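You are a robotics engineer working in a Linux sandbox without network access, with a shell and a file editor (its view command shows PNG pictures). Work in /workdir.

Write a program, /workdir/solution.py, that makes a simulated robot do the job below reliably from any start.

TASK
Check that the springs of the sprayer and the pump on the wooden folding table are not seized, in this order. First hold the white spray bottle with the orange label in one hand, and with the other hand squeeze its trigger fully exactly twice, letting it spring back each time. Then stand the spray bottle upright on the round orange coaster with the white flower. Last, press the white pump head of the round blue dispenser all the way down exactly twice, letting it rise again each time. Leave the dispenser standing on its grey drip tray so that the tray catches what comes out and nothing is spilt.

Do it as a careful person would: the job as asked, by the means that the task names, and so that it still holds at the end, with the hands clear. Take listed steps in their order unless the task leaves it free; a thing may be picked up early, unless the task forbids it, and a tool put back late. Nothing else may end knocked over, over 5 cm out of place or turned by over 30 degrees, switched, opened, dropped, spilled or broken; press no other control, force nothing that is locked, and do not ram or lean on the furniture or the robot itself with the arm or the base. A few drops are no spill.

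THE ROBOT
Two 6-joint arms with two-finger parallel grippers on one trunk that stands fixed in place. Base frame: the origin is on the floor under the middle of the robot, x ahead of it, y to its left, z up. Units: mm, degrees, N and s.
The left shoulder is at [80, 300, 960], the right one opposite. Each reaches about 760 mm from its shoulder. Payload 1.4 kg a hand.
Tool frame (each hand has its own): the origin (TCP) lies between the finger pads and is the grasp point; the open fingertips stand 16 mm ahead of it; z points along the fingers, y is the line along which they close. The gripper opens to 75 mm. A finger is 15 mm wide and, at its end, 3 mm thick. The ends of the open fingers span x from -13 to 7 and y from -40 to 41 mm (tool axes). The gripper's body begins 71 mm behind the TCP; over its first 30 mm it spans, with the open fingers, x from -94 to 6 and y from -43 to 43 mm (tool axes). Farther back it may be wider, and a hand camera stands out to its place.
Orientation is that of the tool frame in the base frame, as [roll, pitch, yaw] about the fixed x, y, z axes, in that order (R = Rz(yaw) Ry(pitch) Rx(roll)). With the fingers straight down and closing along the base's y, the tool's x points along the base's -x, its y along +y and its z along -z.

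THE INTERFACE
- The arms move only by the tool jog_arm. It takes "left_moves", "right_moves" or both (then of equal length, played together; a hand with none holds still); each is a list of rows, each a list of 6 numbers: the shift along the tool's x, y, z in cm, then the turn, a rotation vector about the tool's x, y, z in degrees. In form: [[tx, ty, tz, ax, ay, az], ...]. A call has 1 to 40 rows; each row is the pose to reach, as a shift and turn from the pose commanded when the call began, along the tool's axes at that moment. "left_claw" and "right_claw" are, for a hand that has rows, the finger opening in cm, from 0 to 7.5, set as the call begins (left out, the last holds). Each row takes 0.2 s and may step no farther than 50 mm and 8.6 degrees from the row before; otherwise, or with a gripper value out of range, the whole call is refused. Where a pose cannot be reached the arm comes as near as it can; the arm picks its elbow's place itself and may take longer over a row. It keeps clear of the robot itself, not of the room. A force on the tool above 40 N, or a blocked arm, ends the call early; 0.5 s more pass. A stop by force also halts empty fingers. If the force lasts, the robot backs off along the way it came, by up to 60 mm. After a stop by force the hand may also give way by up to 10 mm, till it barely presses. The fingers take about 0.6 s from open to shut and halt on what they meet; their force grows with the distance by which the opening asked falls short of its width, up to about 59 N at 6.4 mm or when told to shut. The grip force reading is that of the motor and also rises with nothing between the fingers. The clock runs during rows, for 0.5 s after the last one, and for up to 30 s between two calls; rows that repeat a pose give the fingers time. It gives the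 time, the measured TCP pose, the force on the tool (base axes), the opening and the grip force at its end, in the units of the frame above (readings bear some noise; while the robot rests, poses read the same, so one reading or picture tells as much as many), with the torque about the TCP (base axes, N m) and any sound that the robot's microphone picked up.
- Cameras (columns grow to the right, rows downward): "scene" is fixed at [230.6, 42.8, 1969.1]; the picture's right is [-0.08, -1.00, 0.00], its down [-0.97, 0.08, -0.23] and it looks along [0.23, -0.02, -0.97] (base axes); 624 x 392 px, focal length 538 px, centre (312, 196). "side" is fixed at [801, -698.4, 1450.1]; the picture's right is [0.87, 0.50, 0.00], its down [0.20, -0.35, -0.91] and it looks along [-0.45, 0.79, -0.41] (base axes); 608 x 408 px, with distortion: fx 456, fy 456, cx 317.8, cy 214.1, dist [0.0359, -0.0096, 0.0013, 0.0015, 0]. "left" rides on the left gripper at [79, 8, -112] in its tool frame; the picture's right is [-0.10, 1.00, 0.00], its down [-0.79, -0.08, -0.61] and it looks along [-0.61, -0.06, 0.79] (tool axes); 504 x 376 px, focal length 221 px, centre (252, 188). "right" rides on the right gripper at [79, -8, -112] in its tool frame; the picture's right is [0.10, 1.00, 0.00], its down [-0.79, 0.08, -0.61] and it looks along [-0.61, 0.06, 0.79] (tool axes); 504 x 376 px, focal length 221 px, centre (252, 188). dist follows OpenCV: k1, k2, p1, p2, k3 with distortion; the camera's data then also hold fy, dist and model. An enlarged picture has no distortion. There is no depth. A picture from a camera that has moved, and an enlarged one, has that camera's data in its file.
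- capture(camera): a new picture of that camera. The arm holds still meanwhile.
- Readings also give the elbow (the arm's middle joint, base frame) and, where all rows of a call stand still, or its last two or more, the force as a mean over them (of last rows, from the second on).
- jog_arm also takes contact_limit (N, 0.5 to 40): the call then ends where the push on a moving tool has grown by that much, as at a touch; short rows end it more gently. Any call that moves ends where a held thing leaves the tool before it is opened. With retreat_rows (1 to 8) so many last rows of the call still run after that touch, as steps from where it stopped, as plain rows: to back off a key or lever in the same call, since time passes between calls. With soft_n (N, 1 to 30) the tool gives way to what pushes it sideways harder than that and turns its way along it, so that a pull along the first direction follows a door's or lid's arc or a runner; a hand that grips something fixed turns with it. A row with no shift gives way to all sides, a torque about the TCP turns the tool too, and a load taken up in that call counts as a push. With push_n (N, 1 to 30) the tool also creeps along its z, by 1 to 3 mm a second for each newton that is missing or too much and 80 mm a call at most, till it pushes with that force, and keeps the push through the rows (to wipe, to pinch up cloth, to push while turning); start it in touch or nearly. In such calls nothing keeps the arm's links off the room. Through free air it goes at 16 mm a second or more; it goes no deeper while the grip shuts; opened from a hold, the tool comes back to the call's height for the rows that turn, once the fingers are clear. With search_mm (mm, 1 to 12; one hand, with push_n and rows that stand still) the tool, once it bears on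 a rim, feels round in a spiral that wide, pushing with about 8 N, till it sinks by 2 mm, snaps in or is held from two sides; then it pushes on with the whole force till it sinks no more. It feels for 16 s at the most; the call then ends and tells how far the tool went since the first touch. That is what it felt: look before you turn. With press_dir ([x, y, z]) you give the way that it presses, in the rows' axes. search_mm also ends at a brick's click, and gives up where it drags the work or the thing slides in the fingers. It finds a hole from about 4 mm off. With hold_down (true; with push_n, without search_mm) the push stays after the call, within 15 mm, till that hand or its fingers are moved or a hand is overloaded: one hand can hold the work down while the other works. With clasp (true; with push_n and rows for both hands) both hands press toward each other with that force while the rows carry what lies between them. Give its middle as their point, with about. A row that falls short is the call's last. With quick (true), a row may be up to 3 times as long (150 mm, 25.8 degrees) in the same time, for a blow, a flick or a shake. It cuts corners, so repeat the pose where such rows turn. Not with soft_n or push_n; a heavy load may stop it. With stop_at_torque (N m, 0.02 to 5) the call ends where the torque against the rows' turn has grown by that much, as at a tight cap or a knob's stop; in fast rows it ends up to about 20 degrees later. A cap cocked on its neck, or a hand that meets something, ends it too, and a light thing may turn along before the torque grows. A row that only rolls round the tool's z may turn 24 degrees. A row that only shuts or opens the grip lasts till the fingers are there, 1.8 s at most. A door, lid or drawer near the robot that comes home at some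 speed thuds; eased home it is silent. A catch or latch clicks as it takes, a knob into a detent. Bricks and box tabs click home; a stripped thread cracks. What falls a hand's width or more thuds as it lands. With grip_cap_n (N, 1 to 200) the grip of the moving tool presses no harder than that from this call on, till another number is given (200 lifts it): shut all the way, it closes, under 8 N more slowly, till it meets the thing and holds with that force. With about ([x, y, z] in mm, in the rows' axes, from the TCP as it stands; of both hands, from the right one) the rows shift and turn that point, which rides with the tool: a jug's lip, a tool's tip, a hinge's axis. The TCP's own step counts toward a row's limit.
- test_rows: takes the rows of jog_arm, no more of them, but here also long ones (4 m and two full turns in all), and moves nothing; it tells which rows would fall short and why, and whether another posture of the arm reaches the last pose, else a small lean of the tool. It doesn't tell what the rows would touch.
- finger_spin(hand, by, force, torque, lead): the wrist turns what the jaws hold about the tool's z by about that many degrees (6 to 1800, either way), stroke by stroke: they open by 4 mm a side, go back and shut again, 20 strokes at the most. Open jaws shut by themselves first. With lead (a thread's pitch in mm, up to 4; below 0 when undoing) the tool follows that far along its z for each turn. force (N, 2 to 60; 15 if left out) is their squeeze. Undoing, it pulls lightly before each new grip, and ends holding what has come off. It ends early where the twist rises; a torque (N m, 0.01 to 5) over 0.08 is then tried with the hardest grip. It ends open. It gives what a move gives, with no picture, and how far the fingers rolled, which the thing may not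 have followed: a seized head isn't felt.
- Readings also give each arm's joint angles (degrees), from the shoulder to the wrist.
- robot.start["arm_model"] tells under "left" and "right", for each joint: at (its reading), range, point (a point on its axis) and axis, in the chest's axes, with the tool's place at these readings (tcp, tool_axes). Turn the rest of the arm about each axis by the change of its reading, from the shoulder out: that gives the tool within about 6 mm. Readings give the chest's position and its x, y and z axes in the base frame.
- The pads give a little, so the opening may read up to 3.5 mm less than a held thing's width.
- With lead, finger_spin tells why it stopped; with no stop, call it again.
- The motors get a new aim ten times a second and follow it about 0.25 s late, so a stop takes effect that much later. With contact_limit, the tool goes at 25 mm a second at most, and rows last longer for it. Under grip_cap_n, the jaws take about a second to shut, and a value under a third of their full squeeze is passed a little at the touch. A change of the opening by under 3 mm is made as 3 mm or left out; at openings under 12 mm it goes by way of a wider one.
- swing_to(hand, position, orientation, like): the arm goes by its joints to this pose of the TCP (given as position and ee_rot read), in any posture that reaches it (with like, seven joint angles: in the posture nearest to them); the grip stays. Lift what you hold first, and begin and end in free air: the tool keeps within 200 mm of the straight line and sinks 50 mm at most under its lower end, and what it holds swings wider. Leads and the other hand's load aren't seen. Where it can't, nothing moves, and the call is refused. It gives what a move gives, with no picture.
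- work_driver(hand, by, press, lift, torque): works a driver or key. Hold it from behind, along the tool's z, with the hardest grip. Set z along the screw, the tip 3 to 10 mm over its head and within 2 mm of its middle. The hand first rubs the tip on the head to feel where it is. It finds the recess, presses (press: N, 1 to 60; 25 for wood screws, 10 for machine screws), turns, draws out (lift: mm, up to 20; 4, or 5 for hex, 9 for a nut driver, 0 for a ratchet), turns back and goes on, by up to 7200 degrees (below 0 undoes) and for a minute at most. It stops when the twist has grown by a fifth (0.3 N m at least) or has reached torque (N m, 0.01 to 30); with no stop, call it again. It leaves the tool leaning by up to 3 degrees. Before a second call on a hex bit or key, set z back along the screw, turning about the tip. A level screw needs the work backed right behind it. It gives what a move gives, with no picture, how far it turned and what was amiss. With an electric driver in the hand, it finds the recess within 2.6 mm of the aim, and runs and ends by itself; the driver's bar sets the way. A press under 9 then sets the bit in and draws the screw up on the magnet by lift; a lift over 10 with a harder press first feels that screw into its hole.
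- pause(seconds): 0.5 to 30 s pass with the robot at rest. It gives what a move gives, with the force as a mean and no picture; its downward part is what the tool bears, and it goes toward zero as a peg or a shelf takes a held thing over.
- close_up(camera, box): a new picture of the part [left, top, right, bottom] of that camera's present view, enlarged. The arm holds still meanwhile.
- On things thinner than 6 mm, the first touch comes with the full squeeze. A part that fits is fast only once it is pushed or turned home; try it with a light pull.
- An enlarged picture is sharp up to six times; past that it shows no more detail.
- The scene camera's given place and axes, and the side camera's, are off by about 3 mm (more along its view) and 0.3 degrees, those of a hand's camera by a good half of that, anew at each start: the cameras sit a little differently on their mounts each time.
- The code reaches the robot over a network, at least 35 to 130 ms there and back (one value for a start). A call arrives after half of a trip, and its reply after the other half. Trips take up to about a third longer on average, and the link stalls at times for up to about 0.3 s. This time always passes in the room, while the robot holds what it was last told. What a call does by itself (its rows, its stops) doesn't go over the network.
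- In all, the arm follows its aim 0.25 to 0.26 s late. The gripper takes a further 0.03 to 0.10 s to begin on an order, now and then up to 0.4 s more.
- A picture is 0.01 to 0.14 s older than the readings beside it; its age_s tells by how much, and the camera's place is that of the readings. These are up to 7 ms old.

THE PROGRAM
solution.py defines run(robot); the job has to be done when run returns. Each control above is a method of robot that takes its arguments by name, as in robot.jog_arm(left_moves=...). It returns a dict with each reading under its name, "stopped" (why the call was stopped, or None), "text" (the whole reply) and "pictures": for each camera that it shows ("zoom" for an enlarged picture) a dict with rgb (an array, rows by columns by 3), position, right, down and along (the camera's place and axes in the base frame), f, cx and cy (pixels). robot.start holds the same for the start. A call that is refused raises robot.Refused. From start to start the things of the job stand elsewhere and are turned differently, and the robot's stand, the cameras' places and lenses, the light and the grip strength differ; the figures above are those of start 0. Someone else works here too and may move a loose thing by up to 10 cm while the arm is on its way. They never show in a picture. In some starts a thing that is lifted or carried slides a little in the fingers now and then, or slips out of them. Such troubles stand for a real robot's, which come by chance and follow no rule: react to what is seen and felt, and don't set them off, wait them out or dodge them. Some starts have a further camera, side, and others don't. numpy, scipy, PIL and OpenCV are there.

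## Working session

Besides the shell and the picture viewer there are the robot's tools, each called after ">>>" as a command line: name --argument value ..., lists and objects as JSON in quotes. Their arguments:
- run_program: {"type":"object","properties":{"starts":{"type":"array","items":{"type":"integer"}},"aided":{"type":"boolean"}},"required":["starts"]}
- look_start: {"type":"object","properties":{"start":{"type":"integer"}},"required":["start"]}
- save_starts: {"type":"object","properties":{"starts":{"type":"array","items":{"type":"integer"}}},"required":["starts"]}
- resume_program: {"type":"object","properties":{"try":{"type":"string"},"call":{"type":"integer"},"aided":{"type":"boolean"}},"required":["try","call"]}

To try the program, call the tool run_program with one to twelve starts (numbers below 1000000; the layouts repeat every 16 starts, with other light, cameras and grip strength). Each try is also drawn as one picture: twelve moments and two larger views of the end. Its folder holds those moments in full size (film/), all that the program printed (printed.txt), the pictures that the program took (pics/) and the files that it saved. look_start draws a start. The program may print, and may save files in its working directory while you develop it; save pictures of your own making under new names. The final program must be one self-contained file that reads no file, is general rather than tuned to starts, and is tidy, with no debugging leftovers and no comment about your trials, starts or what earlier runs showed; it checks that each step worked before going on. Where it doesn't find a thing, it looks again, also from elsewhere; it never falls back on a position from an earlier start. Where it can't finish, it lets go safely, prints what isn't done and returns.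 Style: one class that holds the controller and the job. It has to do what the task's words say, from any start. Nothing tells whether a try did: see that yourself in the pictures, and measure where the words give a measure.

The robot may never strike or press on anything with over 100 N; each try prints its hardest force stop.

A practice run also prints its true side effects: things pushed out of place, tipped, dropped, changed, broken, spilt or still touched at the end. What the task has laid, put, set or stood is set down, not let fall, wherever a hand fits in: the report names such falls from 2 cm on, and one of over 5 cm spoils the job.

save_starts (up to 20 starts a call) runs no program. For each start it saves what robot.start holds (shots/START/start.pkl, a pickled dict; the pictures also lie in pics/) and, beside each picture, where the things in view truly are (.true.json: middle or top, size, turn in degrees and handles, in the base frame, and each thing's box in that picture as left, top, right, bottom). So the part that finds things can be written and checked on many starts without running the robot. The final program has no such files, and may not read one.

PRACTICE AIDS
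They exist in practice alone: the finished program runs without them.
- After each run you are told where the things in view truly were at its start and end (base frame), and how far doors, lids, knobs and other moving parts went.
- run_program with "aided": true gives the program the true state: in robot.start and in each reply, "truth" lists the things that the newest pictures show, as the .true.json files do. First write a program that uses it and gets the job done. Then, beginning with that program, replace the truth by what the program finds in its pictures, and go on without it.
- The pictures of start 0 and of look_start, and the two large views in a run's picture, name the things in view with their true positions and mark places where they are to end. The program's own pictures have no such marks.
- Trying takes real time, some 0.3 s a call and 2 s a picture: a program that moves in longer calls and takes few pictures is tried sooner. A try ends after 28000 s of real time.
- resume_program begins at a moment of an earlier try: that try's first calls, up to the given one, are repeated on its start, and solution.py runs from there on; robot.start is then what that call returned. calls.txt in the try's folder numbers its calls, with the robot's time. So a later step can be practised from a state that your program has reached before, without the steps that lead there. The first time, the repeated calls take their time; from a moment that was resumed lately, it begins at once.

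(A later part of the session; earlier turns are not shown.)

```bash
cd /workdir && cat mk.sh && cat ed.py && wc -l src/*.py && cat src/a_vision.py
```

```text
#!/bin/sh
cd /workdir
if [ "$1" = final ]; then cat src/a_vision.py src/b_job.py > solution.py; else cat src/a_vision.py src/b_job.py src/z_dev.py > solution.py; fi
cat src/a_vision.py src/b_job.py > core.py
python -c "import core"
class Ed:
    def __init__(s,f): s.f=f; s.t=open(f).read()
    def rep(s,x,y):
        assert s.t.count(x)==1,(s.t.count(x),x); s.t=s.t.replace(x,y); s.save()
    def between(s,a,b,new):
        assert s.t.count(a)==1,(s.t.count(a),a); i=s.t.index(a); k=s.t.index(b,i+1); s.t=s.t[:i]+new+s.t[k:]; s.save()
    def save(s): open(s.f,'w').write(s.t)
B=Ed('/workdir/src/b_job.py'); A=Ed('/workdir/src/a_vision.py'); Z=Ed('/workdir/src/z_dev.py')
  369 src/a_vision.py
  782 src/b_job.py
   74 src/z_dev.py
 1225 total
"""Works the trigger of the spray bottle twice, stands the bottle on the coaster
and presses the pump of the dispenser twice.

Things are found by fitting the outlines of solid models to the pictures. The fixed
cameras tell where they stand; the hand cameras correct the arms on the way there.
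A pose is a pair (position in mm, rotation matrix); angles are in degrees.
"""
from contextlib import suppress

import cv2
import numpy as np
from scipy.spatial import ConvexHull
from scipy.spatial.transform import Rotation

TABLE = 880.0
UP = np.array([0.0, 0.0, 1.0])
WHITE, ORANGE, BLUE, EDGE = range(4)


# ---------------------------------------------------------------- geometry

def unit(v):
    return v / (np.linalg.norm(v, axis=-1, keepdims=True) + 1e-9)


def ramp(value, low, high):
    return np.clip((value - low) / (high - low), 0, 1)


def wrap(angle):
    return (angle + 180) % 360 - 180


def turn(vector):
    return Rotation.from_rotvec(vector, degrees=True).as_matrix()


def turn_of(matrix):
    return Rotation.from_matrix(matrix).as_rotvec(degrees=True)


def heading_of(direction):
    return np.degrees(np.arctan2(direction[1], direction[0]))


def level(heading):
    return turn(heading * UP)[:, 0]


def pointing(heading, tilt):
    """Tool axes with the fingers along the heading, tilted down, closing level."""
    return turn(heading * UP) @ turn([0, 90 + tilt, 0])


def chain(a, b):
    return a[0] + a[1] @ b[0], a[1] @ b[1]


def invert(pose):
    return -pose[1].T @ pose[0], pose[1].T


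def shifted(pose, by):
    return pose[0] + by, pose[1]


def placed(pose, points):
    return np.asarray(points) @ np.swapaxes(pose[1], -1, -2) + pose[0]


def between(a, b, part):
    return a[0] + part * (b[0] - a[0]), turn(part * turn_of(b[1] @ a[1].T)) @ a[1]


def gap(a, b):
    """Distance and angle between two poses."""
    return np.linalg.norm(a[0] - b[0]), np.linalg.norm(turn_of(a[1].T @ b[1]))


# ---------------------------------------------------------------- models of the things

def lathe(*rings):
    """Points of rings (height, radius) or (height, half length, half width, squareness)."""
    a = np.linspace(0, 2 * np.pi, 32, endpoint=False)
    points = []
    for z, rx, *oval in rings:
        ry, e = oval or (rx, 2)
        k = (abs(np.cos(a)) ** e + abs(np.sin(a)) ** e) ** (-1 / e)
        points.append(np.c_[rx * k * np.cos(a), ry * k * np.sin(a), np.full(len(a), z)])
    return np.vstack(points)


def slab(half, bevel, *corners):
    """Points of a bevelled plate with these (x, z) corners."""
    corners = np.array(corners, float)
    sides = unit(np.roll(corners, -1, 0) - corners)
    inner = corners + bevel * unit(sides - np.roll(sides, 1, 0))
    return np.array([(x, side * y, z) for ring, y in ((corners, half - bevel), (inner, half))
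                     for x, z in ring for side in (-1, 1)])


def tube(radius, a, b):
    """Points of a tube between two (x, z) places."""
    ring = lathe((0, radius)) @ turn([0, 90 - heading_of(np.subtract(b, a)), 0]).T
    return np.vstack([ring + (x, 0, z) for x, z in (a, b)])


def label(side, half, low, high):
    """Points on the border of one of the bottle's labels, and the way out of it at each."""
    def wall(x):
        return side * 29 * (1 - abs(x / 53) ** 2.71) ** (1 / 2.71)
    border = [((x, wall(x), z), (0, 0, way)) for x in np.linspace(4 - half, half - 4, 14)
              for z, way in ((low, -1), (high, 1))]
    border += [((x, wall(x), z), (0.01 * x, wall(1.01 * x) - wall(x), 0))
               for x in (-half, half) for z in np.linspace(low + 4, high - 4, 14)]
    points, ways = np.array(border).transpose(1, 0, 2)
    return points, unit(ways)


def model(parts, marks=(), labels=()):
    """Convex parts (colour, points), telling spots (colour, point) and labels."""
    faces = [np.unique(ConvexHull(points).equations.round(5), axis=0) for _, points in parts]
    return dict(parts=parts, faces=faces, marks=marks, labels=labels)


def bottle_model():
    """The spray bottle and its trigger alone: foot at the origin, nozzle along -x."""
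    rings = [(0, 48.7, 27.7, 2.71), (5, 53, 29, 2.71), (100, 53, 29, 2.71), (110, 49.5, 27, 2.71),
             (120, 44.7, 24.3, 2.5), (140, 34.3, 21, 2.3), (160, 23.6, 20.5, 2.1),
             (172, 17.1, 16.9, 2), (181, 13.8), (206.4, 13.8)]
    trigger = [(ORANGE, slab(6.8, 1, (-39.6, 247), (-31, 244), (-39.7, 217.8), (-47.1, 218.8))),
               (ORANGE, slab(6.8, 1, (-47.1, 219.8), (-39.7, 219.8), (-38.6, 199.1), (-43.9, 199.1)))]
    parts = [(EDGE, lathe(*rings[:3])), (WHITE, lathe(*rings[2:6])), (WHITE, lathe(*rings[5:8])),
             (WHITE, lathe(*rings[7:9])), (WHITE, lathe(*rings[8:])),
             (ORANGE, lathe((206.4, 16.5), (223.8, 16.5), (225.8, 14.5))),
             (ORANGE, lathe((225.8, 11), (238, 11))),
             (WHITE, slab(12.1, 2.5, (-44.2, 246.8), (-44.2, 266), (-42.2, 268), (24, 264.3),
                          (29.3, 262), (34, 252), (17, 235), (-11, 236.7))),
             (WHITE, slab(12.1, 2.5, (33, 255), (39.9, 231), (38.4, 225.3), (34.4, 224.3), (15, 236))),
             (ORANGE, slab(7.8, 1, (-57.8, 250.1), (-57.8, 265.2), (-44.2, 265.2), (-44.2, 250.1)))]
    marks = [(WHITE, (0, 0, 130)), (WHITE, (0, 0, 262)), (ORANGE, (-48, 0, 255))]
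    labels = [label(-1, 49.1, 8.3, 97.1), label(1, 45.3, 14.9, 84.5)]
    return model(parts + trigger, marks, labels), model(parts), model(trigger)


def dispenser_model():
    """The dispenser, its body, its head, and all with the tray: origin on the table, spout along x."""
    body = [(BLUE, lathe((30, 55.9), (37.5, 62), (129.6, 62), (160.9, 19.9))),
            (BLUE, lathe((160.9, 19.9), (169.8, 19.9)))]
    stem = [(WHITE, lathe((169.8, 6), (194.8, 6)))]
    head = [(WHITE, lathe((194.8, 20), (203, 20), (205, 18))), (WHITE, tube(4.8, (18, 198.9), (103.8, 197.7))),
            (WHITE, tube(4.8, (103.8, 197.7), (112.3, 182.9)))]
    marks = [(BLUE, (0, 0, 100)), (BLUE, (0, 0, 135)), (WHITE, (0, 0, 200)), (WHITE, (70, 0, 199))]
    tray = [(EDGE, np.array([(x, y, z) for x in (-65, 115) for y in (-60, 60) for z in (0.0, 30.0)]))]
    return model(body + stem + head, marks), model(body), model(head), model(body + stem + head + tray)


def gripper_model(width):
    """The fingers, the palm and the motor of a hand, in its tool frame."""
    corners = [(7.5, 17, 3.5), (-6, 17, 3.5), (7.5, -50, 27), (-53, -40, 20),
               (-94, -58, 30), (-94, -71, 30), (7.5, -71, 30)]
    finger = np.array([(x, width / 2 + y, z) for x, z, thickness in corners for y in (-1, thickness)])
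    palm = np.array([(x, y, z) for x in (-94, 8) for y in (-46, 46) for z in (-101.0, -68.0)])
    motor = lathe((-200, 36), (-101, 36)) - (44, 0, 0)
    return model([(EDGE, part) for part in (finger, finger * (1, -1, 1), palm, motor)])


BOTTLE, BOTTLE_BODY, TRIGGER = bottle_model()
DISPENSER, DISPENSER_BODY, PUMP_HEAD, DISPENSER_ON_TRAY = dispenser_model()
COASTER = model([(ORANGE, lathe((0, 47.5), (4.5, 47.5)))],
                [(WHITE, (0, 15, 5))] + [(ORANGE, 40 * level(a) + 5 * UP) for a in range(0, 360, 90)])
THINGS = {"bottle": BOTTLE, "coaster": COASTER, "dispenser": DISPENSER}
TRIGGER_PIVOT = np.array([-33.0, 0.0, 248.0])
PUMP_TOP, PUMP_STROKE = 205.0, 18.0


def entries(shape, eye, points):
    """For each part, how far along the rays from the eye to the points they enter it."""
    found = []
    for faces in shape["faces"]:
        slope = (points - eye) @ faces[:, :3].T
        reach = -(faces[:, :3] @ eye + faces[:, 3]) / np.where(abs(slope) < 1e-9, 1e-9, slope)
        enter, leave = np.where(slope < 0, reach, 0).max(1), np.where(slope >= 0, reach, np.inf).min(1)
        found.append(np.where(enter < leave, enter, np.inf))
    return np.array(found)


def outline(shape, pose, picture, spacing=3.0):
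    """Points of the outline that the camera sees, the way outward and the colour inside."""
    eye = placed(invert(pose), picture["position"])
    pieces = []
    for index, (colour, points) in enumerate(shape["parts"]):
        ahead = unit(points.mean(0) - eye)
        across = unit(np.cross(ahead, (0.3, 0.5, 0.8)))
        rays = points - eye
        flat = rays @ np.c_[across, np.cross(ahead, across)] / np.maximum(rays @ ahead, 1)[:, None]
        rim = points[cv2.convexHull(flat.astype("f4"), returnPoints=False)[:, 0]]
        sides = np.roll(rim, -1, 0) - rim
        ways = unit(np.cross(sides, rim - eye))
        ways *= np.sign(((rim - points.mean(0)) * ways).sum(1))[:, None]
        length = np.r_[0, np.cumsum(np.linalg.norm(np.cross(sides, unit(rim - eye)), axis=1))]
        step = spacing * (1 if colour == ORANGE else 1.5)
        at = np.arange(step / 2, length[-1], step)
        i = np.searchsorted(length, at) - 1
        part = (at - length[i]) / (length[i + 1] - length[i])
        pieces.append((rim[i] + sides[i] * part[:, None], ways[i], np.full(len(i), index)))
    points, ways, owner = map(np.concatenate, zip(*pieces))
    colours = np.array([colour for colour, _ in shape["parts"]])
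    tints = np.where(colours == EDGE, WHITE, colours)
    inside, outside = entries(shape, eye, points - ways), entries(shape, eye, points + 1.5 * ways)
    contrast = (tints[outside.argmin(0)] != tints[owner]) & (outside.min(0) > 0.99)
    shown = (inside.argmin(0) == owner) & (np.isinf(outside.min(0)) | contrast)
    pieces = [(points[shown], ways[shown], colours[owner][shown])]
    for points, ways in shape["labels"]:
        rays = unit(points - eye)
        ways = ways - rays * (ways * rays).sum(1)[:, None]
        depth = (1 - entries(shape, eye, points).min(0)) * np.linalg.norm(points - eye, axis=1)
        shown = (depth < 2) & (np.linalg.norm(ways, axis=1) > 0.3)
        pieces.append((points[shown], unit(ways[shown]), np.full(shown.sum(), ORANGE)))
    points, ways, colours = map(np.concatenate, zip(*pieces))
    shown = np.ones(len(points), bool)
    for other, where in picture["covers"]:
        inward = invert(where)
        rays = placed(inward, picture["position"]), placed(chain(inward, pose), points + 1.5 * ways)
        shown &= entries(other, *rays).min(0) > 1
    return points[shown], ways[shown], colours[shown]


# ---------------------------------------------------------------- pictures

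def project(picture, points):
    """Pixel places and depths of points."""
    rays = points - picture["position"]
    depth = np.maximum(rays @ picture["along"], 1.0)
    flat = np.stack([rays @ picture["right"], rays @ picture["down"]], -1) / depth[..., None]
    return picture["f"] * flat + (picture["cx"] - 0.5, picture["cy"] - 0.5), depth


def developed(picture):
    """The picture without distortion, with maps: white, orange, blue, none, log red, green, blue."""
    rgb = np.ascontiguousarray(picture["rgb"])
    if picture.get("dist") is not None:
        lens, ideal = (np.array([[picture["f"], 0, picture["cx"] - 0.5], [0, fy, picture["cy"] - 0.5],
                                 [0, 0, 1]]) for fy in (picture["fy"], picture["f"]))
        rgb = cv2.undistort(rgb, lens, np.array(picture["dist"], float), None, ideal)
    r, g, b = np.moveaxis(cv2.GaussianBlur(rgb.astype("f4"), (0, 0), 0.6) + 4, 2, 0)
    rg, gb = np.log(r / g), np.log(g / b)
    maps = [ramp(np.maximum(abs(rg + gb), 2 * abs(rg)), 0.42, 0.18) * ramp(g, 55, 105),
            ramp(rg, 0.24, 0.46) * ramp(gb, 0, 0.15) * ramp(r, 25, 40),
            ramp(-rg, 0.12, 0.4) * ramp(-gb, -0.05, 0.05) * ramp(b, 25, 40),
            0 * r, np.log(r + 25), np.log(g + 25), np.log(b + 25)]
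    camera = {key: np.array(picture[key], float)
              for key in ("position", "right", "down", "along", "f", "cx", "cy")}
    return dict(camera, covers=[], rgb=rgb, maps=np.stack(maps, -1).astype("f4"))


def lookup(image, pixels):
    column, row = np.moveaxis(np.rint(pixels).astype(int), -1, 0)
    return image[row.clip(0, image.shape[0] - 1), column.clip(0, image.shape[1] - 1)]


def in_view(picture, pixels, border=3):
    size = np.array(picture["rgb"].shape[1::-1])
    return ((pixels > border) & (pixels < size - 1 - border)).all(-1)


def likeness(picture, maps, rim, places, turns, reach):
    """For many poses, how well the colours change across the outline as they should."""
    points, ways, colours = rim
    inner, outer = (lookup(maps, project(picture, placed((places[:, None], turns), points + side * ways))[0])
                    for side in (-reach, reach))
    change = inner - outer
    tint = change[:, np.arange(len(colours)), colours] * np.where(colours == WHITE, 0.5, 1)
    edge = ramp(np.linalg.norm(change[..., 4:], axis=-1), 0.03, 0.4) * np.isin(colours, (WHITE, EDGE))
    return (tint + 0.5 * edge).mean(1)


def search(picture, shape, places, turns):
    """The likeliest poses of a thing among these places and turns, best first."""
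    maps = cv2.GaussianBlur(picture["maps"], (0, 0), 1.0)
    tinted = cv2.dilate(maps[..., :3], np.ones((7, 7)))
    colours, marks = zip(*shape["marks"])
    found = []
    for rotation in turns:
        pixels = project(picture, placed((places[:, None], rotation), marks))[0]
        fitting = lookup(tinted, pixels)[:, np.arange(len(marks)), colours] > 0.5
        likely = places[(fitting & in_view(picture, pixels, 0)).all(1)]
        cells = (likely[:, :2] // 150) @ (1, 100)
        for cell in np.unique(cells):
            some = likely[cells == cell]
            rim = outline(shape, (some.mean(0), rotation), picture, 5)
            scores = likeness(picture, maps, rim, some, rotation, 4) if len(rim[0]) else np.zeros(1)
            found.append((scores.max(), (some[scores.argmax()], rotation)))
    return [pose for score, pose in sorted(found, key=lambda f: -f[0]) if score > 0.12]


def edges(picture, rim, pose, span):
    """Seeks an edge across the outline at each of its points."""
    points, ways, colours = rim
    each = np.arange(len(points))
    pixels, depth = project(picture, placed(pose, points))
    normals = project(picture, placed(pose, points + ways))[0] - pixels
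    size = np.maximum(1, 0.6 * np.linalg.norm(normals, axis=1))
    normals = unit(normals)
    steps = np.arange(-span - 3, span + 3.1, 0.5)
    lines = (pixels[:, None] + (size[:, None] * steps)[..., None] * normals[:, None]).astype("f4")
    rgb, tints = (cv2.remap(np.ascontiguousarray(image, "f4"), lines, None, cv2.INTER_LINEAR,
                            borderMode=cv2.BORDER_REPLICATE)
                  for image in (picture["rgb"], picture["maps"][..., :4]))

    def fall(values, *offsets):
        end = values.shape[1] - 6
        return sum(values[:, 6 - k:end - k] - values[:, 6 + k:end + k] for k in offsets) / len(offsets)

    contrast = np.linalg.norm(fall(rgb, 1, 2), axis=2) / (rgb.mean((1, 2))[:, None] + 30)
    fitting = fall(tints[each, :, colours], 3, 5).clip(0, 1) + np.choose(colours, (0.4, 0.05, 0.05, 0.8))[:, None]
    steps = steps[6:-6]
    best = (np.sqrt(contrast) * fitting * np.exp(-0.5 * (steps / span) ** 2)).argmax(1)
    peak = np.maximum(contrast - 0.7 * contrast[each, best][:, None], 0) * (abs(steps - steps[best][:, None]) <= 1.5)
    seen = in_view(picture, pixels) & (depth > 20) & (rgb[:, :6].max((1, 2)) > 55)
    trust = seen * ramp(contrast[each, best], 0.03, 0.12) * np.minimum(fitting[each, best], 1)
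    return pixels, normals, size, peak @ steps / (peak.sum(1) + 1e-9) * size, trust, seen


def freedom(turns, shifts, pose=None, frame=None):
    """Ways in which a pose may be off, about and along a frame's axes: columns of one sigma each."""
    ways = np.diag(np.r_[turns, shifts].astype(float))
    if frame is not None:
        ways = np.vstack([frame[1] @ ways[:3], frame[1] @ ways[3:]])
        ways[3:] += np.radians(np.cross(ways[:3].T, pose[0] - frame[0])).T
    return ways[:, ways.any(0)]


def fit(picture, shape, guess, ways, wide=False):
    """Fits a model: gives its pose, the share of its outline that is met, and the ways gone."""
    def pose(x):
        twist = x @ ways.T
        return guess[0] + twist[..., 3:], turn(twist[..., :3]) @ guess[1]

    count = ways.shape[1]
    x, scatter, chance = np.zeros(count), 1.5 * np.eye(count), np.random.default_rng(0)
    for _ in range(10 if wide else 0):
        rim = outline(shape, pose(x), picture, 5)
        if len(rim[0]) < 8:
            return guess, 0.0, 0 * x
        tried = chance.multivariate_normal(x, scatter, 1000)
        places, turns = pose(tried)
        pixels, depth = project(picture, placed((places[:100, None], turns[:100]), rim[0][::8]))
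        blur = np.clip(np.median(pixels.std(0)) / 4, 1, 6)
        reach = np.clip(blur * np.median(depth) / picture["f"], 1.5, 7)
        scores = likeness(picture, cv2.GaussianBlur(picture["maps"], (0, 0), blur), rim, places, turns, reach)
        best = tried[np.argsort((tried ** 2).sum(1) / 2 - 60 * scores / max(scores.max(), 0.02))[:50]]
        x, scatter = best.mean(0), np.cov(best.T) + 0.15 * scatter
    for span in (6, 4, 3, 2, 2):
        rim = outline(shape, pose(x), picture)
        if len(rim[0]) < 8:
            return guess, 0.0, 0 * x
        pixels, normals, size, off, trust, seen = edges(picture, rim, pose(x), span)
        slopes = np.stack([((project(picture, placed(pose(x + 0.01 * way), rim[0]))[0] - pixels) * normals).sum(1)
                           for way in np.eye(count)], 1) / 0.01
        step = np.zeros(count)
        for _ in range(5):
            rest = (off - slopes @ step) / size
            weights = trust / (1 + (3 * rest / span) ** 2) / size ** 2
            step = np.linalg.solve(slopes.T @ (weights[:, None] * slopes) + np.eye(count),
                                   slopes.T @ (weights * off) - x)
        x = x + step
    met = (trust > 0.2) & (abs(rest) < 1.3)
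    return pose(x), met.sum() / max(seen.sum(), 0.4 * len(seen)), x
```

```bash
cd /workdir && sed -n 1,400p src/b_job.py
```

```text
# ---------------------------------------------------------------- the robot and the job

# Boxes (low corner, high corner) that hold an open hand, in its tool frame.
HAND = np.array([((-20, -46, -5), (7, 46, 16)), ((-52, -60, -40), (7, 60, -5)),
                 ((-94, -72, -100), (7, 72, -40)), ((-94, -46, -270), (7, 46, -100)),
                 ((0, -32, -145), (104, 32, -95))], float)
FINGERTIP = np.array([7.0, 0.0, 14.0])
STIFFNESS = np.radians([80, 80, 80, 10, 10, 10])  # N m for a degree of each joint
FRICTION = np.array([0.25, 0.75, 0.5, 0.45, 0.3, 0.3])  # degrees by which a joint usually trails
MOST_LAG = 196.0  # an arm that is farther from its command counts as blocked
LEAST_ELBOW = 22.0  # nearer to full stretch the arm is hard to steer
EASY_JOINTS = np.array([0.0, 40.0, 90.0, -20.0, 90.0, 0.0])
NO_ERROR = np.zeros(9)  # of an arm's six joints, then of its place
HOME = {"left": (np.array([340.0, 340.0, 1120.0]), pointing(0, 20)),
        "right": (np.array([340.0, -340.0, 1120.0]), pointing(0, 20))}
LOOKOUT = {"left": (np.array([340.0, 440.0, 1090.0]), pointing(-25, 50)),
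           "right": (np.array([340.0, -440.0, 1090.0]), pointing(25, 50))}
OPEN = 7.5
CARRY = 24.0  # height at which the bottle travels, so that it stays upright if it slips
STEPS = 12  # steps of the job that may be begun, repeated ones included


class Job:
    """The controller of both arms and the steps of the job."""

    def __init__(self, robot):
        self.robot = robot
        self.state = robot.start
        self.cameras = {name: developed(picture) for name, picture in robot.start["pictures"].items()}
        self.arms = {hand: self.arm_model(hand) for hand in HOME}
        self.joints = {hand: self.read_joints(hand) for hand in HOME}
        self.command = dict(self.joints)
        self.friction = {hand: FRICTION for hand in HOME}
        self.trail = {hand: np.zeros(6) for hand in HOME}  # what friction now takes of the command
        self.error = {hand: NO_ERROR for hand in HOME}
        self.astray = set()  # the hands whose command is known only roughly
        self.things = {}
        self.load = None  # the bottle's pose in the right hand
        self.grip = None  # the right hand's pose at the bottle as it came in
        self.opening = OPEN  # that frees the right hand from the bottle
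        self.squeezes = 0
        self.presses = 0
        self.eased = False  # whether the spout has been brought clear of the tray's rim

    # ------------------------------------------------------------ kinematics

    def arm_model(self, hand):
        given = self.state["arm_model"][hand]
        chest = np.array(self.state["chest position"], float), np.array(self.state["chest axes"], float).T
        real = np.linalg.norm(given["axis"], axis=1) > 0.5
        tool = np.array(given["tcp"], float), Rotation.from_matrix(np.transpose(given["tool_axes"])).as_matrix()
        limits = np.array(given["range"], float)[real]
        limits[2, 0] = LEAST_ELBOW
        return dict(real=real, at=np.array(given["at"])[real], range=limits,
                    points=placed(chest, given["point"])[real], tool=chain(chest, tool),
                    axes=unit(np.array(given["axis"])[real] @ chest[1].T))

    def forward(self, hand, joints):
        """The tool's pose, and its turn and shift for a degree of each joint."""
        arm = self.arms[hand]
        link, points, axes = (np.zeros(3), np.eye(3)), [], []
        for point, axis, rotation in zip(arm["points"], arm["axes"],
                                         turn(arm["axes"] * (joints - arm["at"])[:, None])):
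            points.append(placed(link, point))
            axes.append(link[1] @ axis)
            link = chain(link, (point - rotation @ point, rotation))
        tool = chain(link, arm["tool"])
        return tool, np.c_[axes, np.radians(np.cross(axes, tool[0] - points))].T

    def inverse(self, hand, pose, joints, margin=0.5, error=NO_ERROR):
        """Joint readings for a pose, and by how much they miss it."""
        low, high = self.arms[hand]["range"].T + np.outer((margin, -margin), (1, 1, 2.5, 1, 1, 1))
        weights = np.array([3.5, 3.5, 3.5, 1, 1, 1])
        for _ in range(30):
            tool, slopes = self.forward(hand, joints + error[:6])
            miss = weights * np.r_[turn_of(pose[1] @ tool[1].T), pose[0] - error[6:] - tool[0]]
            if np.linalg.norm(miss) < 0.05:
                break
            slopes = weights[:, None] * slopes
            step = np.linalg.solve(slopes.T @ slopes + 0.01 * np.eye(6), slopes.T @ miss)
            joints = np.clip(joints + step / max(1, abs(step).max() / 20), low, high)
        return joints, np.linalg.norm(miss)

    def give(self, hand, joints, way=UP):
        """How far the command has to lead the soft joints for a newton this way at the fingertips."""
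        tool, slopes = self.forward(hand, joints)
        levers = (np.degrees(slopes[3:].T) + np.cross(slopes[:3].T, tool[1] @ FINGERTIP)) @ way
        return levers / 1000 / STIFFNESS

    def borne(self, hand):
        """The weight that the hand bears; below zero, how hard it presses down."""
        give = self.give(hand, self.joints[hand])
        return (self.command[hand] - self.joints[hand] - self.trail[hand]) @ give / (give @ give)

    def reading(self, hand):
        return (np.array(self.state[hand + "_position"], float),
                Rotation.from_euler("xyz", self.state[hand + "_ee_rot"], degrees=True).as_matrix())

    def read_joints(self, hand):
        joints = np.array(self.state[hand + "_joint angles"])[self.arms[hand]["real"]]
        return self.inverse(hand, self.reading(hand), joints, -7)[0]

    def pose(self, hand):
        """Where the hand truly is, by its readings and the errors that its camera has shown."""
        error = self.error[hand]
        return shifted(self.forward(hand, self.joints[hand] + error[:6])[0], error[6:])

    def heading(self, hand):
        return heading_of(self.pose(hand)[1][:, 2])

    def width(self, hand):
        return self.state[hand + "_gripper_width"]

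    # ------------------------------------------------------------ motion

    def jog(self, hand, commands, claw=None, **options):
        """Takes one arm's command through these joint angles; tells why it was stopped, if it was."""
        start = invert(self.forward(hand, self.command[hand])[0])
        poses = [chain(start, self.forward(hand, joints)[0]) for joints in commands]
        options[hand + "_moves"] = [np.r_[shift / 10, turn_of(rotation)].tolist() for shift, rotation in poses]
        if claw is not None:
            options[hand + "_claw"] = claw
        self.state = self.robot.jog_arm(**options)
        before, self.joints = self.joints, {side: self.read_joints(side) for side in HOME}
        self.command[hand] = commands[-1]
        if self.state["stopped"]:  # a stop sets the commands of both arms to where they are
            self.command = {**before, hand: self.joints[hand]}
            self.trail, self.astray = {side: np.zeros(6) for side in HOME}, set(HOME)
        return self.state["stopped"]

    def glide(self, hand, pose, speed, force):
        """One straight move to a true pose, leading the joints by their friction and their load."""
        joints, start = self.joints[hand], self.pose(hand)
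        before = self.borne(hand)
        after = before if force is None else force
        distance, angle = gap(start, pose)
        count = int(max(distance / speed, 6 * angle / speed, 12 * abs(after - before) / speed)) + 1
        path, gives = [joints], [self.give(hand, joints) * before]
        for part in np.arange(1, count + 1) / count:
            goal, miss = self.inverse(hand, between(start, pose, part), path[-1], error=self.error[hand])
            if miss > 20:
                raise RuntimeError(f"the {hand} hand cannot reach where it has to go")
            path.append(goal)
            gives.append(self.give(hand, path[-1]) * (before + part * (after - before)))
        way = np.sign(path[-1] - joints) * (abs(path[-1] - joints) > 0.1)
        self.trail[hand] = np.where(way, way * self.friction[hand], self.command[hand] - joints - gives[0])
        commands = np.vstack([self.command[hand], np.add(path, gives)[1:] + self.trail[hand]])
        commands[:, 2] = np.maximum(commands[:, 2], LEAST_ELBOW - 3)
        rows = []
        for a, b in zip(commands, commands[1:]):
            distance, angle = gap(self.forward(hand, a)[0], self.forward(hand, b)[0])
            rows += list(np.linspace(a, b, int(max(distance / 46, angle / 8)) + 2)[1:])
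        for first in range(0, len(rows), 40):
            if self.jog(hand, rows[first:first + 40]):
                raise RuntimeError(f"the {hand} arm was stopped: {self.state['stopped']}")
        rest = self.command[hand] - self.joints[hand] - self.give(hand, self.joints[hand]) * self.borne(hand)
        learnt = np.clip(way * rest, 0.3 * FRICTION, 2.2 * FRICTION)
        self.friction[hand] = self.friction[hand] + 0.7 * abs(way) * (learnt - self.friction[hand])
        self.trail[hand] = np.where(way, way * self.friction[hand], self.trail[hand])

    def move(self, hand, pose, within=None, speed=30.0, force=None):
        """Moves to a true pose, bearing a force if one is given, and corrects till it is within so many mm."""
        self.glide(hand, pose, speed, force)
        for _ in range(3 if within else 0):
            if gap(self.pose(hand), pose)[0] < within:
                break
            self.glide(hand, pose, speed, None)

    def creep(self, hand, start, goal):
        """Follows a straight line in short steps, each of which makes good the error of the last."""
        count = int(gap(start, goal)[0] / 11) + 1
        for part in np.arange(1, count + 1) / count:
            self.glide(hand, between(start, goal, part), 5, None)

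    def fingers(self, hand, opening, aside=np.zeros(3), **options):
        """Sets the opening while the hand goes along by a little; gives the width that the fingers reach."""
        joints = self.joints[hand]
        change = self.inverse(hand, shifted(self.forward(hand, joints)[0], aside), joints, -7)[0] - joints
        self.jog(hand, [self.command[hand] + change] * 5, opening, **options)
        return self.width(hand)

    def relax(self, hand):
        """In free air, sets the command anew to where the hand is, if its count may have gone astray."""
        if self.load is None and (hand in self.astray or abs(self.command[hand] - self.joints[hand]).max() > 2.5):
            self.astray.discard(hand)
            position, orientation, like = (self.state[hand + key] for key in ("_position", "_ee_rot", "_joint angles"))
            self.state = self.robot.swing_to(hand=hand, position=position, orientation=orientation, like=like)
            self.command[hand], self.trail[hand] = self.joints[hand], np.zeros(6)
            self.joints = {side: self.read_joints(side) for side in HOME}

    # ------------------------------------------------------------ planning

    def hindrances(self, names):
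        """Points on the things that a hand has to keep clear of."""
        points = [np.zeros((1, 3))]
        if "dispenser" in names:
            wall = lathe(*[(z, 62) for z in range(30, 140, 25)], (165, 25), (PUMP_TOP, 20))
            spout = [(x, 0, PUMP_TOP) for x in range(0, 120, 10)]
            tray = [(x, y, 30) for x in range(-65, 116, 20) for y in (-60, -30, 0, 30, 60)]
            points.append(placed(self.things["dispenser"], np.vstack([wall, spout, tray])))
        if "bottle" in names:
            points += [placed(self.things["bottle"], part) for _, part in BOTTLE["parts"]]
        return np.vstack(points)

    def room(self, hand, poses, names=("dispenser",), margin=6.0):
        """The least room that the hand has on straight ways through these poses; none if out of reach."""
        points, joints, least = self.hindrances(names), EASY_JOINTS, np.inf
        steps = [poses[0]]
        for a, b in zip(poses, poses[1:]):
            distance, angle = gap(a, b)
            count = int(max(distance, 4 * angle) / 40) + 1
            steps += [between(a, b, (i + 1) / count) for i in range(count)]
        for pose in steps:
            local = placed(invert(pose), points)[:, None]
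            least = min(least, np.linalg.norm(local - local.clip(HAND[:, 0], HAND[:, 1]), axis=-1).min())
            joints, miss = self.inverse(hand, pose, joints, margin, self.error[hand])
            if miss > 1 or least == 0:
                return 0.0
        return least

    def travel(self, hand, pose):
        """Takes an empty hand to a pose by a way that is clear."""
        start = self.pose(hand)
        high = [shifted(end, max(0, TABLE + 330 - end[0][2]) * UP) for end in (start, pose)]
        routes = [[], [HOME[hand]], high[:1], high[1:], high, [high[0], HOME[hand], high[1]]]
        rooms = [min(30, self.room(hand, [start, *stops, pose], self.things, -3)) for stops in routes]
        if max(rooms) == 0:
            raise RuntimeError(f"there is no clear way for the {hand} hand")
        for stop in (*routes[np.argmax(rooms)], pose):
            self.move(hand, stop, speed=40, force=0)
            self.relax(hand)

    @staticmethod
    def lane(pose, heading, tilt, *stations):
        """Hand poses at (distance back along the heading, height) from a thing's foot."""
        return [(pose[0] - back * level(heading) + height * UP, pointing(heading, tilt))
                for back, height in stations]

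    def can_lift(self, lane, margin, room):
        """Whether the right hand gets along a lane and up from its end."""
        return (self.room("right", lane, margin=margin) > room
                and self.room("right", [shifted(lane[-1], 25 * UP)], margin=margin) > room / 3)

    def body_lane(self, pose, margin, room):
        """The way of the right hand to the bottle's body, from one of its narrow sides."""
        for tilt, height, back in ((23, 57, 4), (27, 50, 10), (19, 67, 2)):
            for side in (0, 180):
                heading = heading_of(pose[1][:, 0]) + side
                lane = self.lane(pose, heading, tilt, (165, height + 65), (95, height + 10), (back, height))
                if abs(wrap(heading)) < 100 and self.can_lift(lane, margin, room):
                    return lane
        return None

    def neck_lane(self, pose, heading):
        """The way of the right hand to the bottle's neck, with one finger behind the trigger."""
        return self.lane(pose, heading, 10, (130, 205), (66, 192), (5, 192))

    def knuckle(self):
        """How high the right hand's palm stands at the held bottle."""
        return placed(invert(self.load), (-94, 0, -101))[2]

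    def trigger_lane(self, pose, heading):
        """The way of the left hand to where it can pinch the trigger against the collar.

        It passes over the right hand, at a slant that keeps the rear finger off the head's tail."""
        side = np.sign(pose[1][:, 1] @ level(heading))
        slant = pose[0], pose[1] @ turn(-17 * side * UP)
        height = np.clip(self.knuckle() + 14, 198, 204)
        return [chain(slant, (np.array([-14.5, -side * back, height + rise]), pointing(90 * side, 6)))
                for back, rise in ((135, 15), (85, 0), (48, 0), (9, 0))]

    def strength(self, joints):
        """How hard the left hand can press down in a posture before its arm counts as blocked."""
        force, tool = 20.0, self.forward("left", joints)[0]
        for _ in range(3):
            force *= MOST_LAG / gap(tool, self.forward("left", joints - force * self.give("left", joints))[0])[0]
        return force

    def pump_lane(self, pose):
        """The way of the left fingertips to the pump head, in a posture that can press hard."""
        spout, choices = heading_of(pose[1][:, 0]), []
        spot = shifted(pose, -3 * level(spout))
        stations = (60, PUMP_TOP + 15), (0, PUMP_TOP + 15), (0, PUMP_TOP - 25)
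        for heading in range(-70, 30, 5):
            for tilt in range(6, 31, 4) if abs(wrap(heading - spout)) < 115 else ():
                tips = self.lane(spot, heading, 25, (135, PUMP_TOP + 10)) + self.lane(spot, heading, tilt, *stations)
                hands = [shifted(tip, -tip[1] @ FINGERTIP) for tip in tips]
                if self.room("left", hands, ("bottle",), 9) > 25:
                    force = self.strength(self.inverse("left", hands[-1], EASY_JOINTS)[0])
                    choices.append((min(force, 26) - 0.02 * abs(heading + 20) - 0.02 * abs(tilt - 18), hands[:3]))
        if not choices:
            raise RuntimeError("the pump cannot be reached")
        return max(choices, key=lambda choice: choice[0])[1]

    def foot_lane(self, pose):
        """The way of the left fingers, turned flat, to the dispenser's foot below the spout; or None."""
        for tilt in (32, 28, 24):
            axes = pointing(heading_of(pose[1][:, 0]) + 90, tilt) @ turn([0, 0, 90])
            rise = np.tan(np.radians(tilt))
            tips = (20, -150, 120), (76, -62, 48 + 62 * rise), (73, 16, 45 - 16 * rise)
            lane = [(placed(pose, tip) - axes @ FINGERTIP, axes) for tip in tips]
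            if self.room("left", lane, ("bottle",), 5) > 10:
                return lane
        return None

    def places(self):
        """Free places on the table for the bottle, the nearest first."""
        bottle, coaster, dispenser = (self.things[name][0] for name in THINGS)
        places = np.array([(bottle[0] - back, bottle[1] + left, TABLE)
                           for back in range(0, 161, 20) for left in range(-160, 161, 20)])
        places = places[(places[:, 0] >= min(bottle[0], coaster[0] + 20, dispenser[0] - 85))
                        & ((places[:, 0] <= dispenser[0]) | (places[:, 1] >= bottle[1]))]
        apart = np.linalg.norm((places[:, None] - self.hindrances(("dispenser",)))[..., :2], axis=-1).min(1)
        crowding = np.maximum(0, 80 - apart) + np.maximum(0, 105 - np.linalg.norm(places - coaster, axis=1))
        order = np.argsort(np.linalg.norm(places - bottle, axis=1) + 20 * crowding)
        return places[order[apart[order] > 65]]

    # ------------------------------------------------------------ seeing

    def picture(self, camera, points=None):
        """A new picture; with points, enlarged to show them."""
        if points is None:
            return developed(self.robot.capture(camera=camera)["pictures"][camera])
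        pixels = project(self.cameras[camera], points)[0]
        size = np.array(self.cameras[camera]["rgb"].shape[1::-1])
        half = size * np.clip(((np.ptp(pixels, axis=0) / 2 + 25) / size).max(), 0.15, 0.5)
        middle = np.clip((pixels.min(0) + pixels.max(0)) / 2, half, size - half)
        box = np.rint(np.r_[middle - half, middle + half]).astype(int).tolist()
        return developed(self.robot.close_up(camera=camera, box=box)["pictures"]["zoom"])

    def grippers(self):
        return [(gripper_model(self.width(hand)), self.pose(hand)) for hand in HOME]

    def corrected(self, hand, picture, covers=()):
        """A hand camera's picture with the place where that camera truly is."""
        change = chain(self.pose(hand), invert(self.reading(hand)))
        axes = {key: change[1] @ picture[key] for key in ("right", "down", "along")}
        return dict(picture, position=placed(change, picture["position"]),
                    covers=[*self.grippers(), *covers], **axes)

    def look(self, camera, points=None):
        """A picture from any camera; a fixed one enlarges the points."""
        if camera in HOME:
            return self.corrected(camera, self.picture(camera))
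        return dict(self.picture(camera, points), covers=self.grippers())

    def measure(self, name, guess, camera):
        """A thing's pose from a close look, or None if it isn't near the guess."""
        points = placed(guess, np.vstack([part for _, part in THINGS[name]["parts"]]))
        picture = self.look(camera, points)
        if name == "coaster" and "bottle" in self.things:
            picture["covers"].append((BOTTLE, self.things["bottle"]))
        ways = freedom((0, 0, 0), (12, 12, 0)) if name == "coaster" else freedom((0, 0, 8), (8, 8, 0))
        pose, met, _ = fit(picture, THINGS[name], guess, ways, True)
        return pose if met > (0.7 if camera in HOME else 0.55) else None

    def locate(self, name, cameras=("scene", "side")):
        """Looks for a thing where it was last, then all over the table; None if it isn't seen."""
        grid = np.stack(np.meshgrid(np.arange(340, 900, 7.0), np.arange(-650, 500, 7.0), TABLE), -1).reshape(-1, 3)
        turns = [turn(angle * UP) for angle in range(0, 360, 360 if name == "coaster" else 15)]
        for everywhere in (False, True) if name in self.things else (True,):
            for camera in (camera for camera in cameras if camera in self.cameras):
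                guesses = search(self.look(camera), THINGS[name], grid, turns) if everywhere else [self.things[name]]
                for guess in guesses[:2]:
                    pose = self.measure(name, guess, camera)
                    if pose is not None:
                        return pose
        return None

    def find(self, name):
        """Finds a thing while the hands are at home, if need be with the arms aside and with their cameras."""
        pose = self.locate(name)
        if pose is None:
            for hand in HOME:
                self.travel(hand, LOOKOUT[hand])
            pose = self.locate(name) or self.locate(name, HOME)
            for hand in HOME:
                self.travel(hand, HOME[hand])
        if pose is None:
            raise RuntimeError(f"the {name} is not to be seen")
        self.things[name] = pose

    def confirm(self, name):
        """Makes sure that a thing has not gone elsewhere."""
        pose = self.locate(name)
        if pose is not None and max(np.divide(gap(self.things[name], pose), (14, 6))) > 1:
            self.things[name] = pose
            raise RuntimeError(f"the {name} has been moved")

    def sight(self, hand, shape, pose, wide=False, picture=None, covers=()):
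        """Learns where the hand truly is from how its camera sees a thing at a known pose."""
        picture, before = picture or self.picture(hand), self.error[hand]
        for scale in (1.0, 0.3) if wide else (0.3,):
            sigma = scale * np.r_[np.full(6, 2.0), np.full(3, 7.0)]
            tool, slopes = self.forward(hand, self.joints[hand] + self.error[hand][:6])
            slopes[3:] += np.radians(np.cross(slopes[:3].T, pose[0] - tool[0])).T
            ways = -np.c_[slopes, np.eye(6)[:, 3:]] * sigma
            fits = [fit(self.corrected(hand, picture, covers), shape, pose, ways, far) for far in (False, True)]
```

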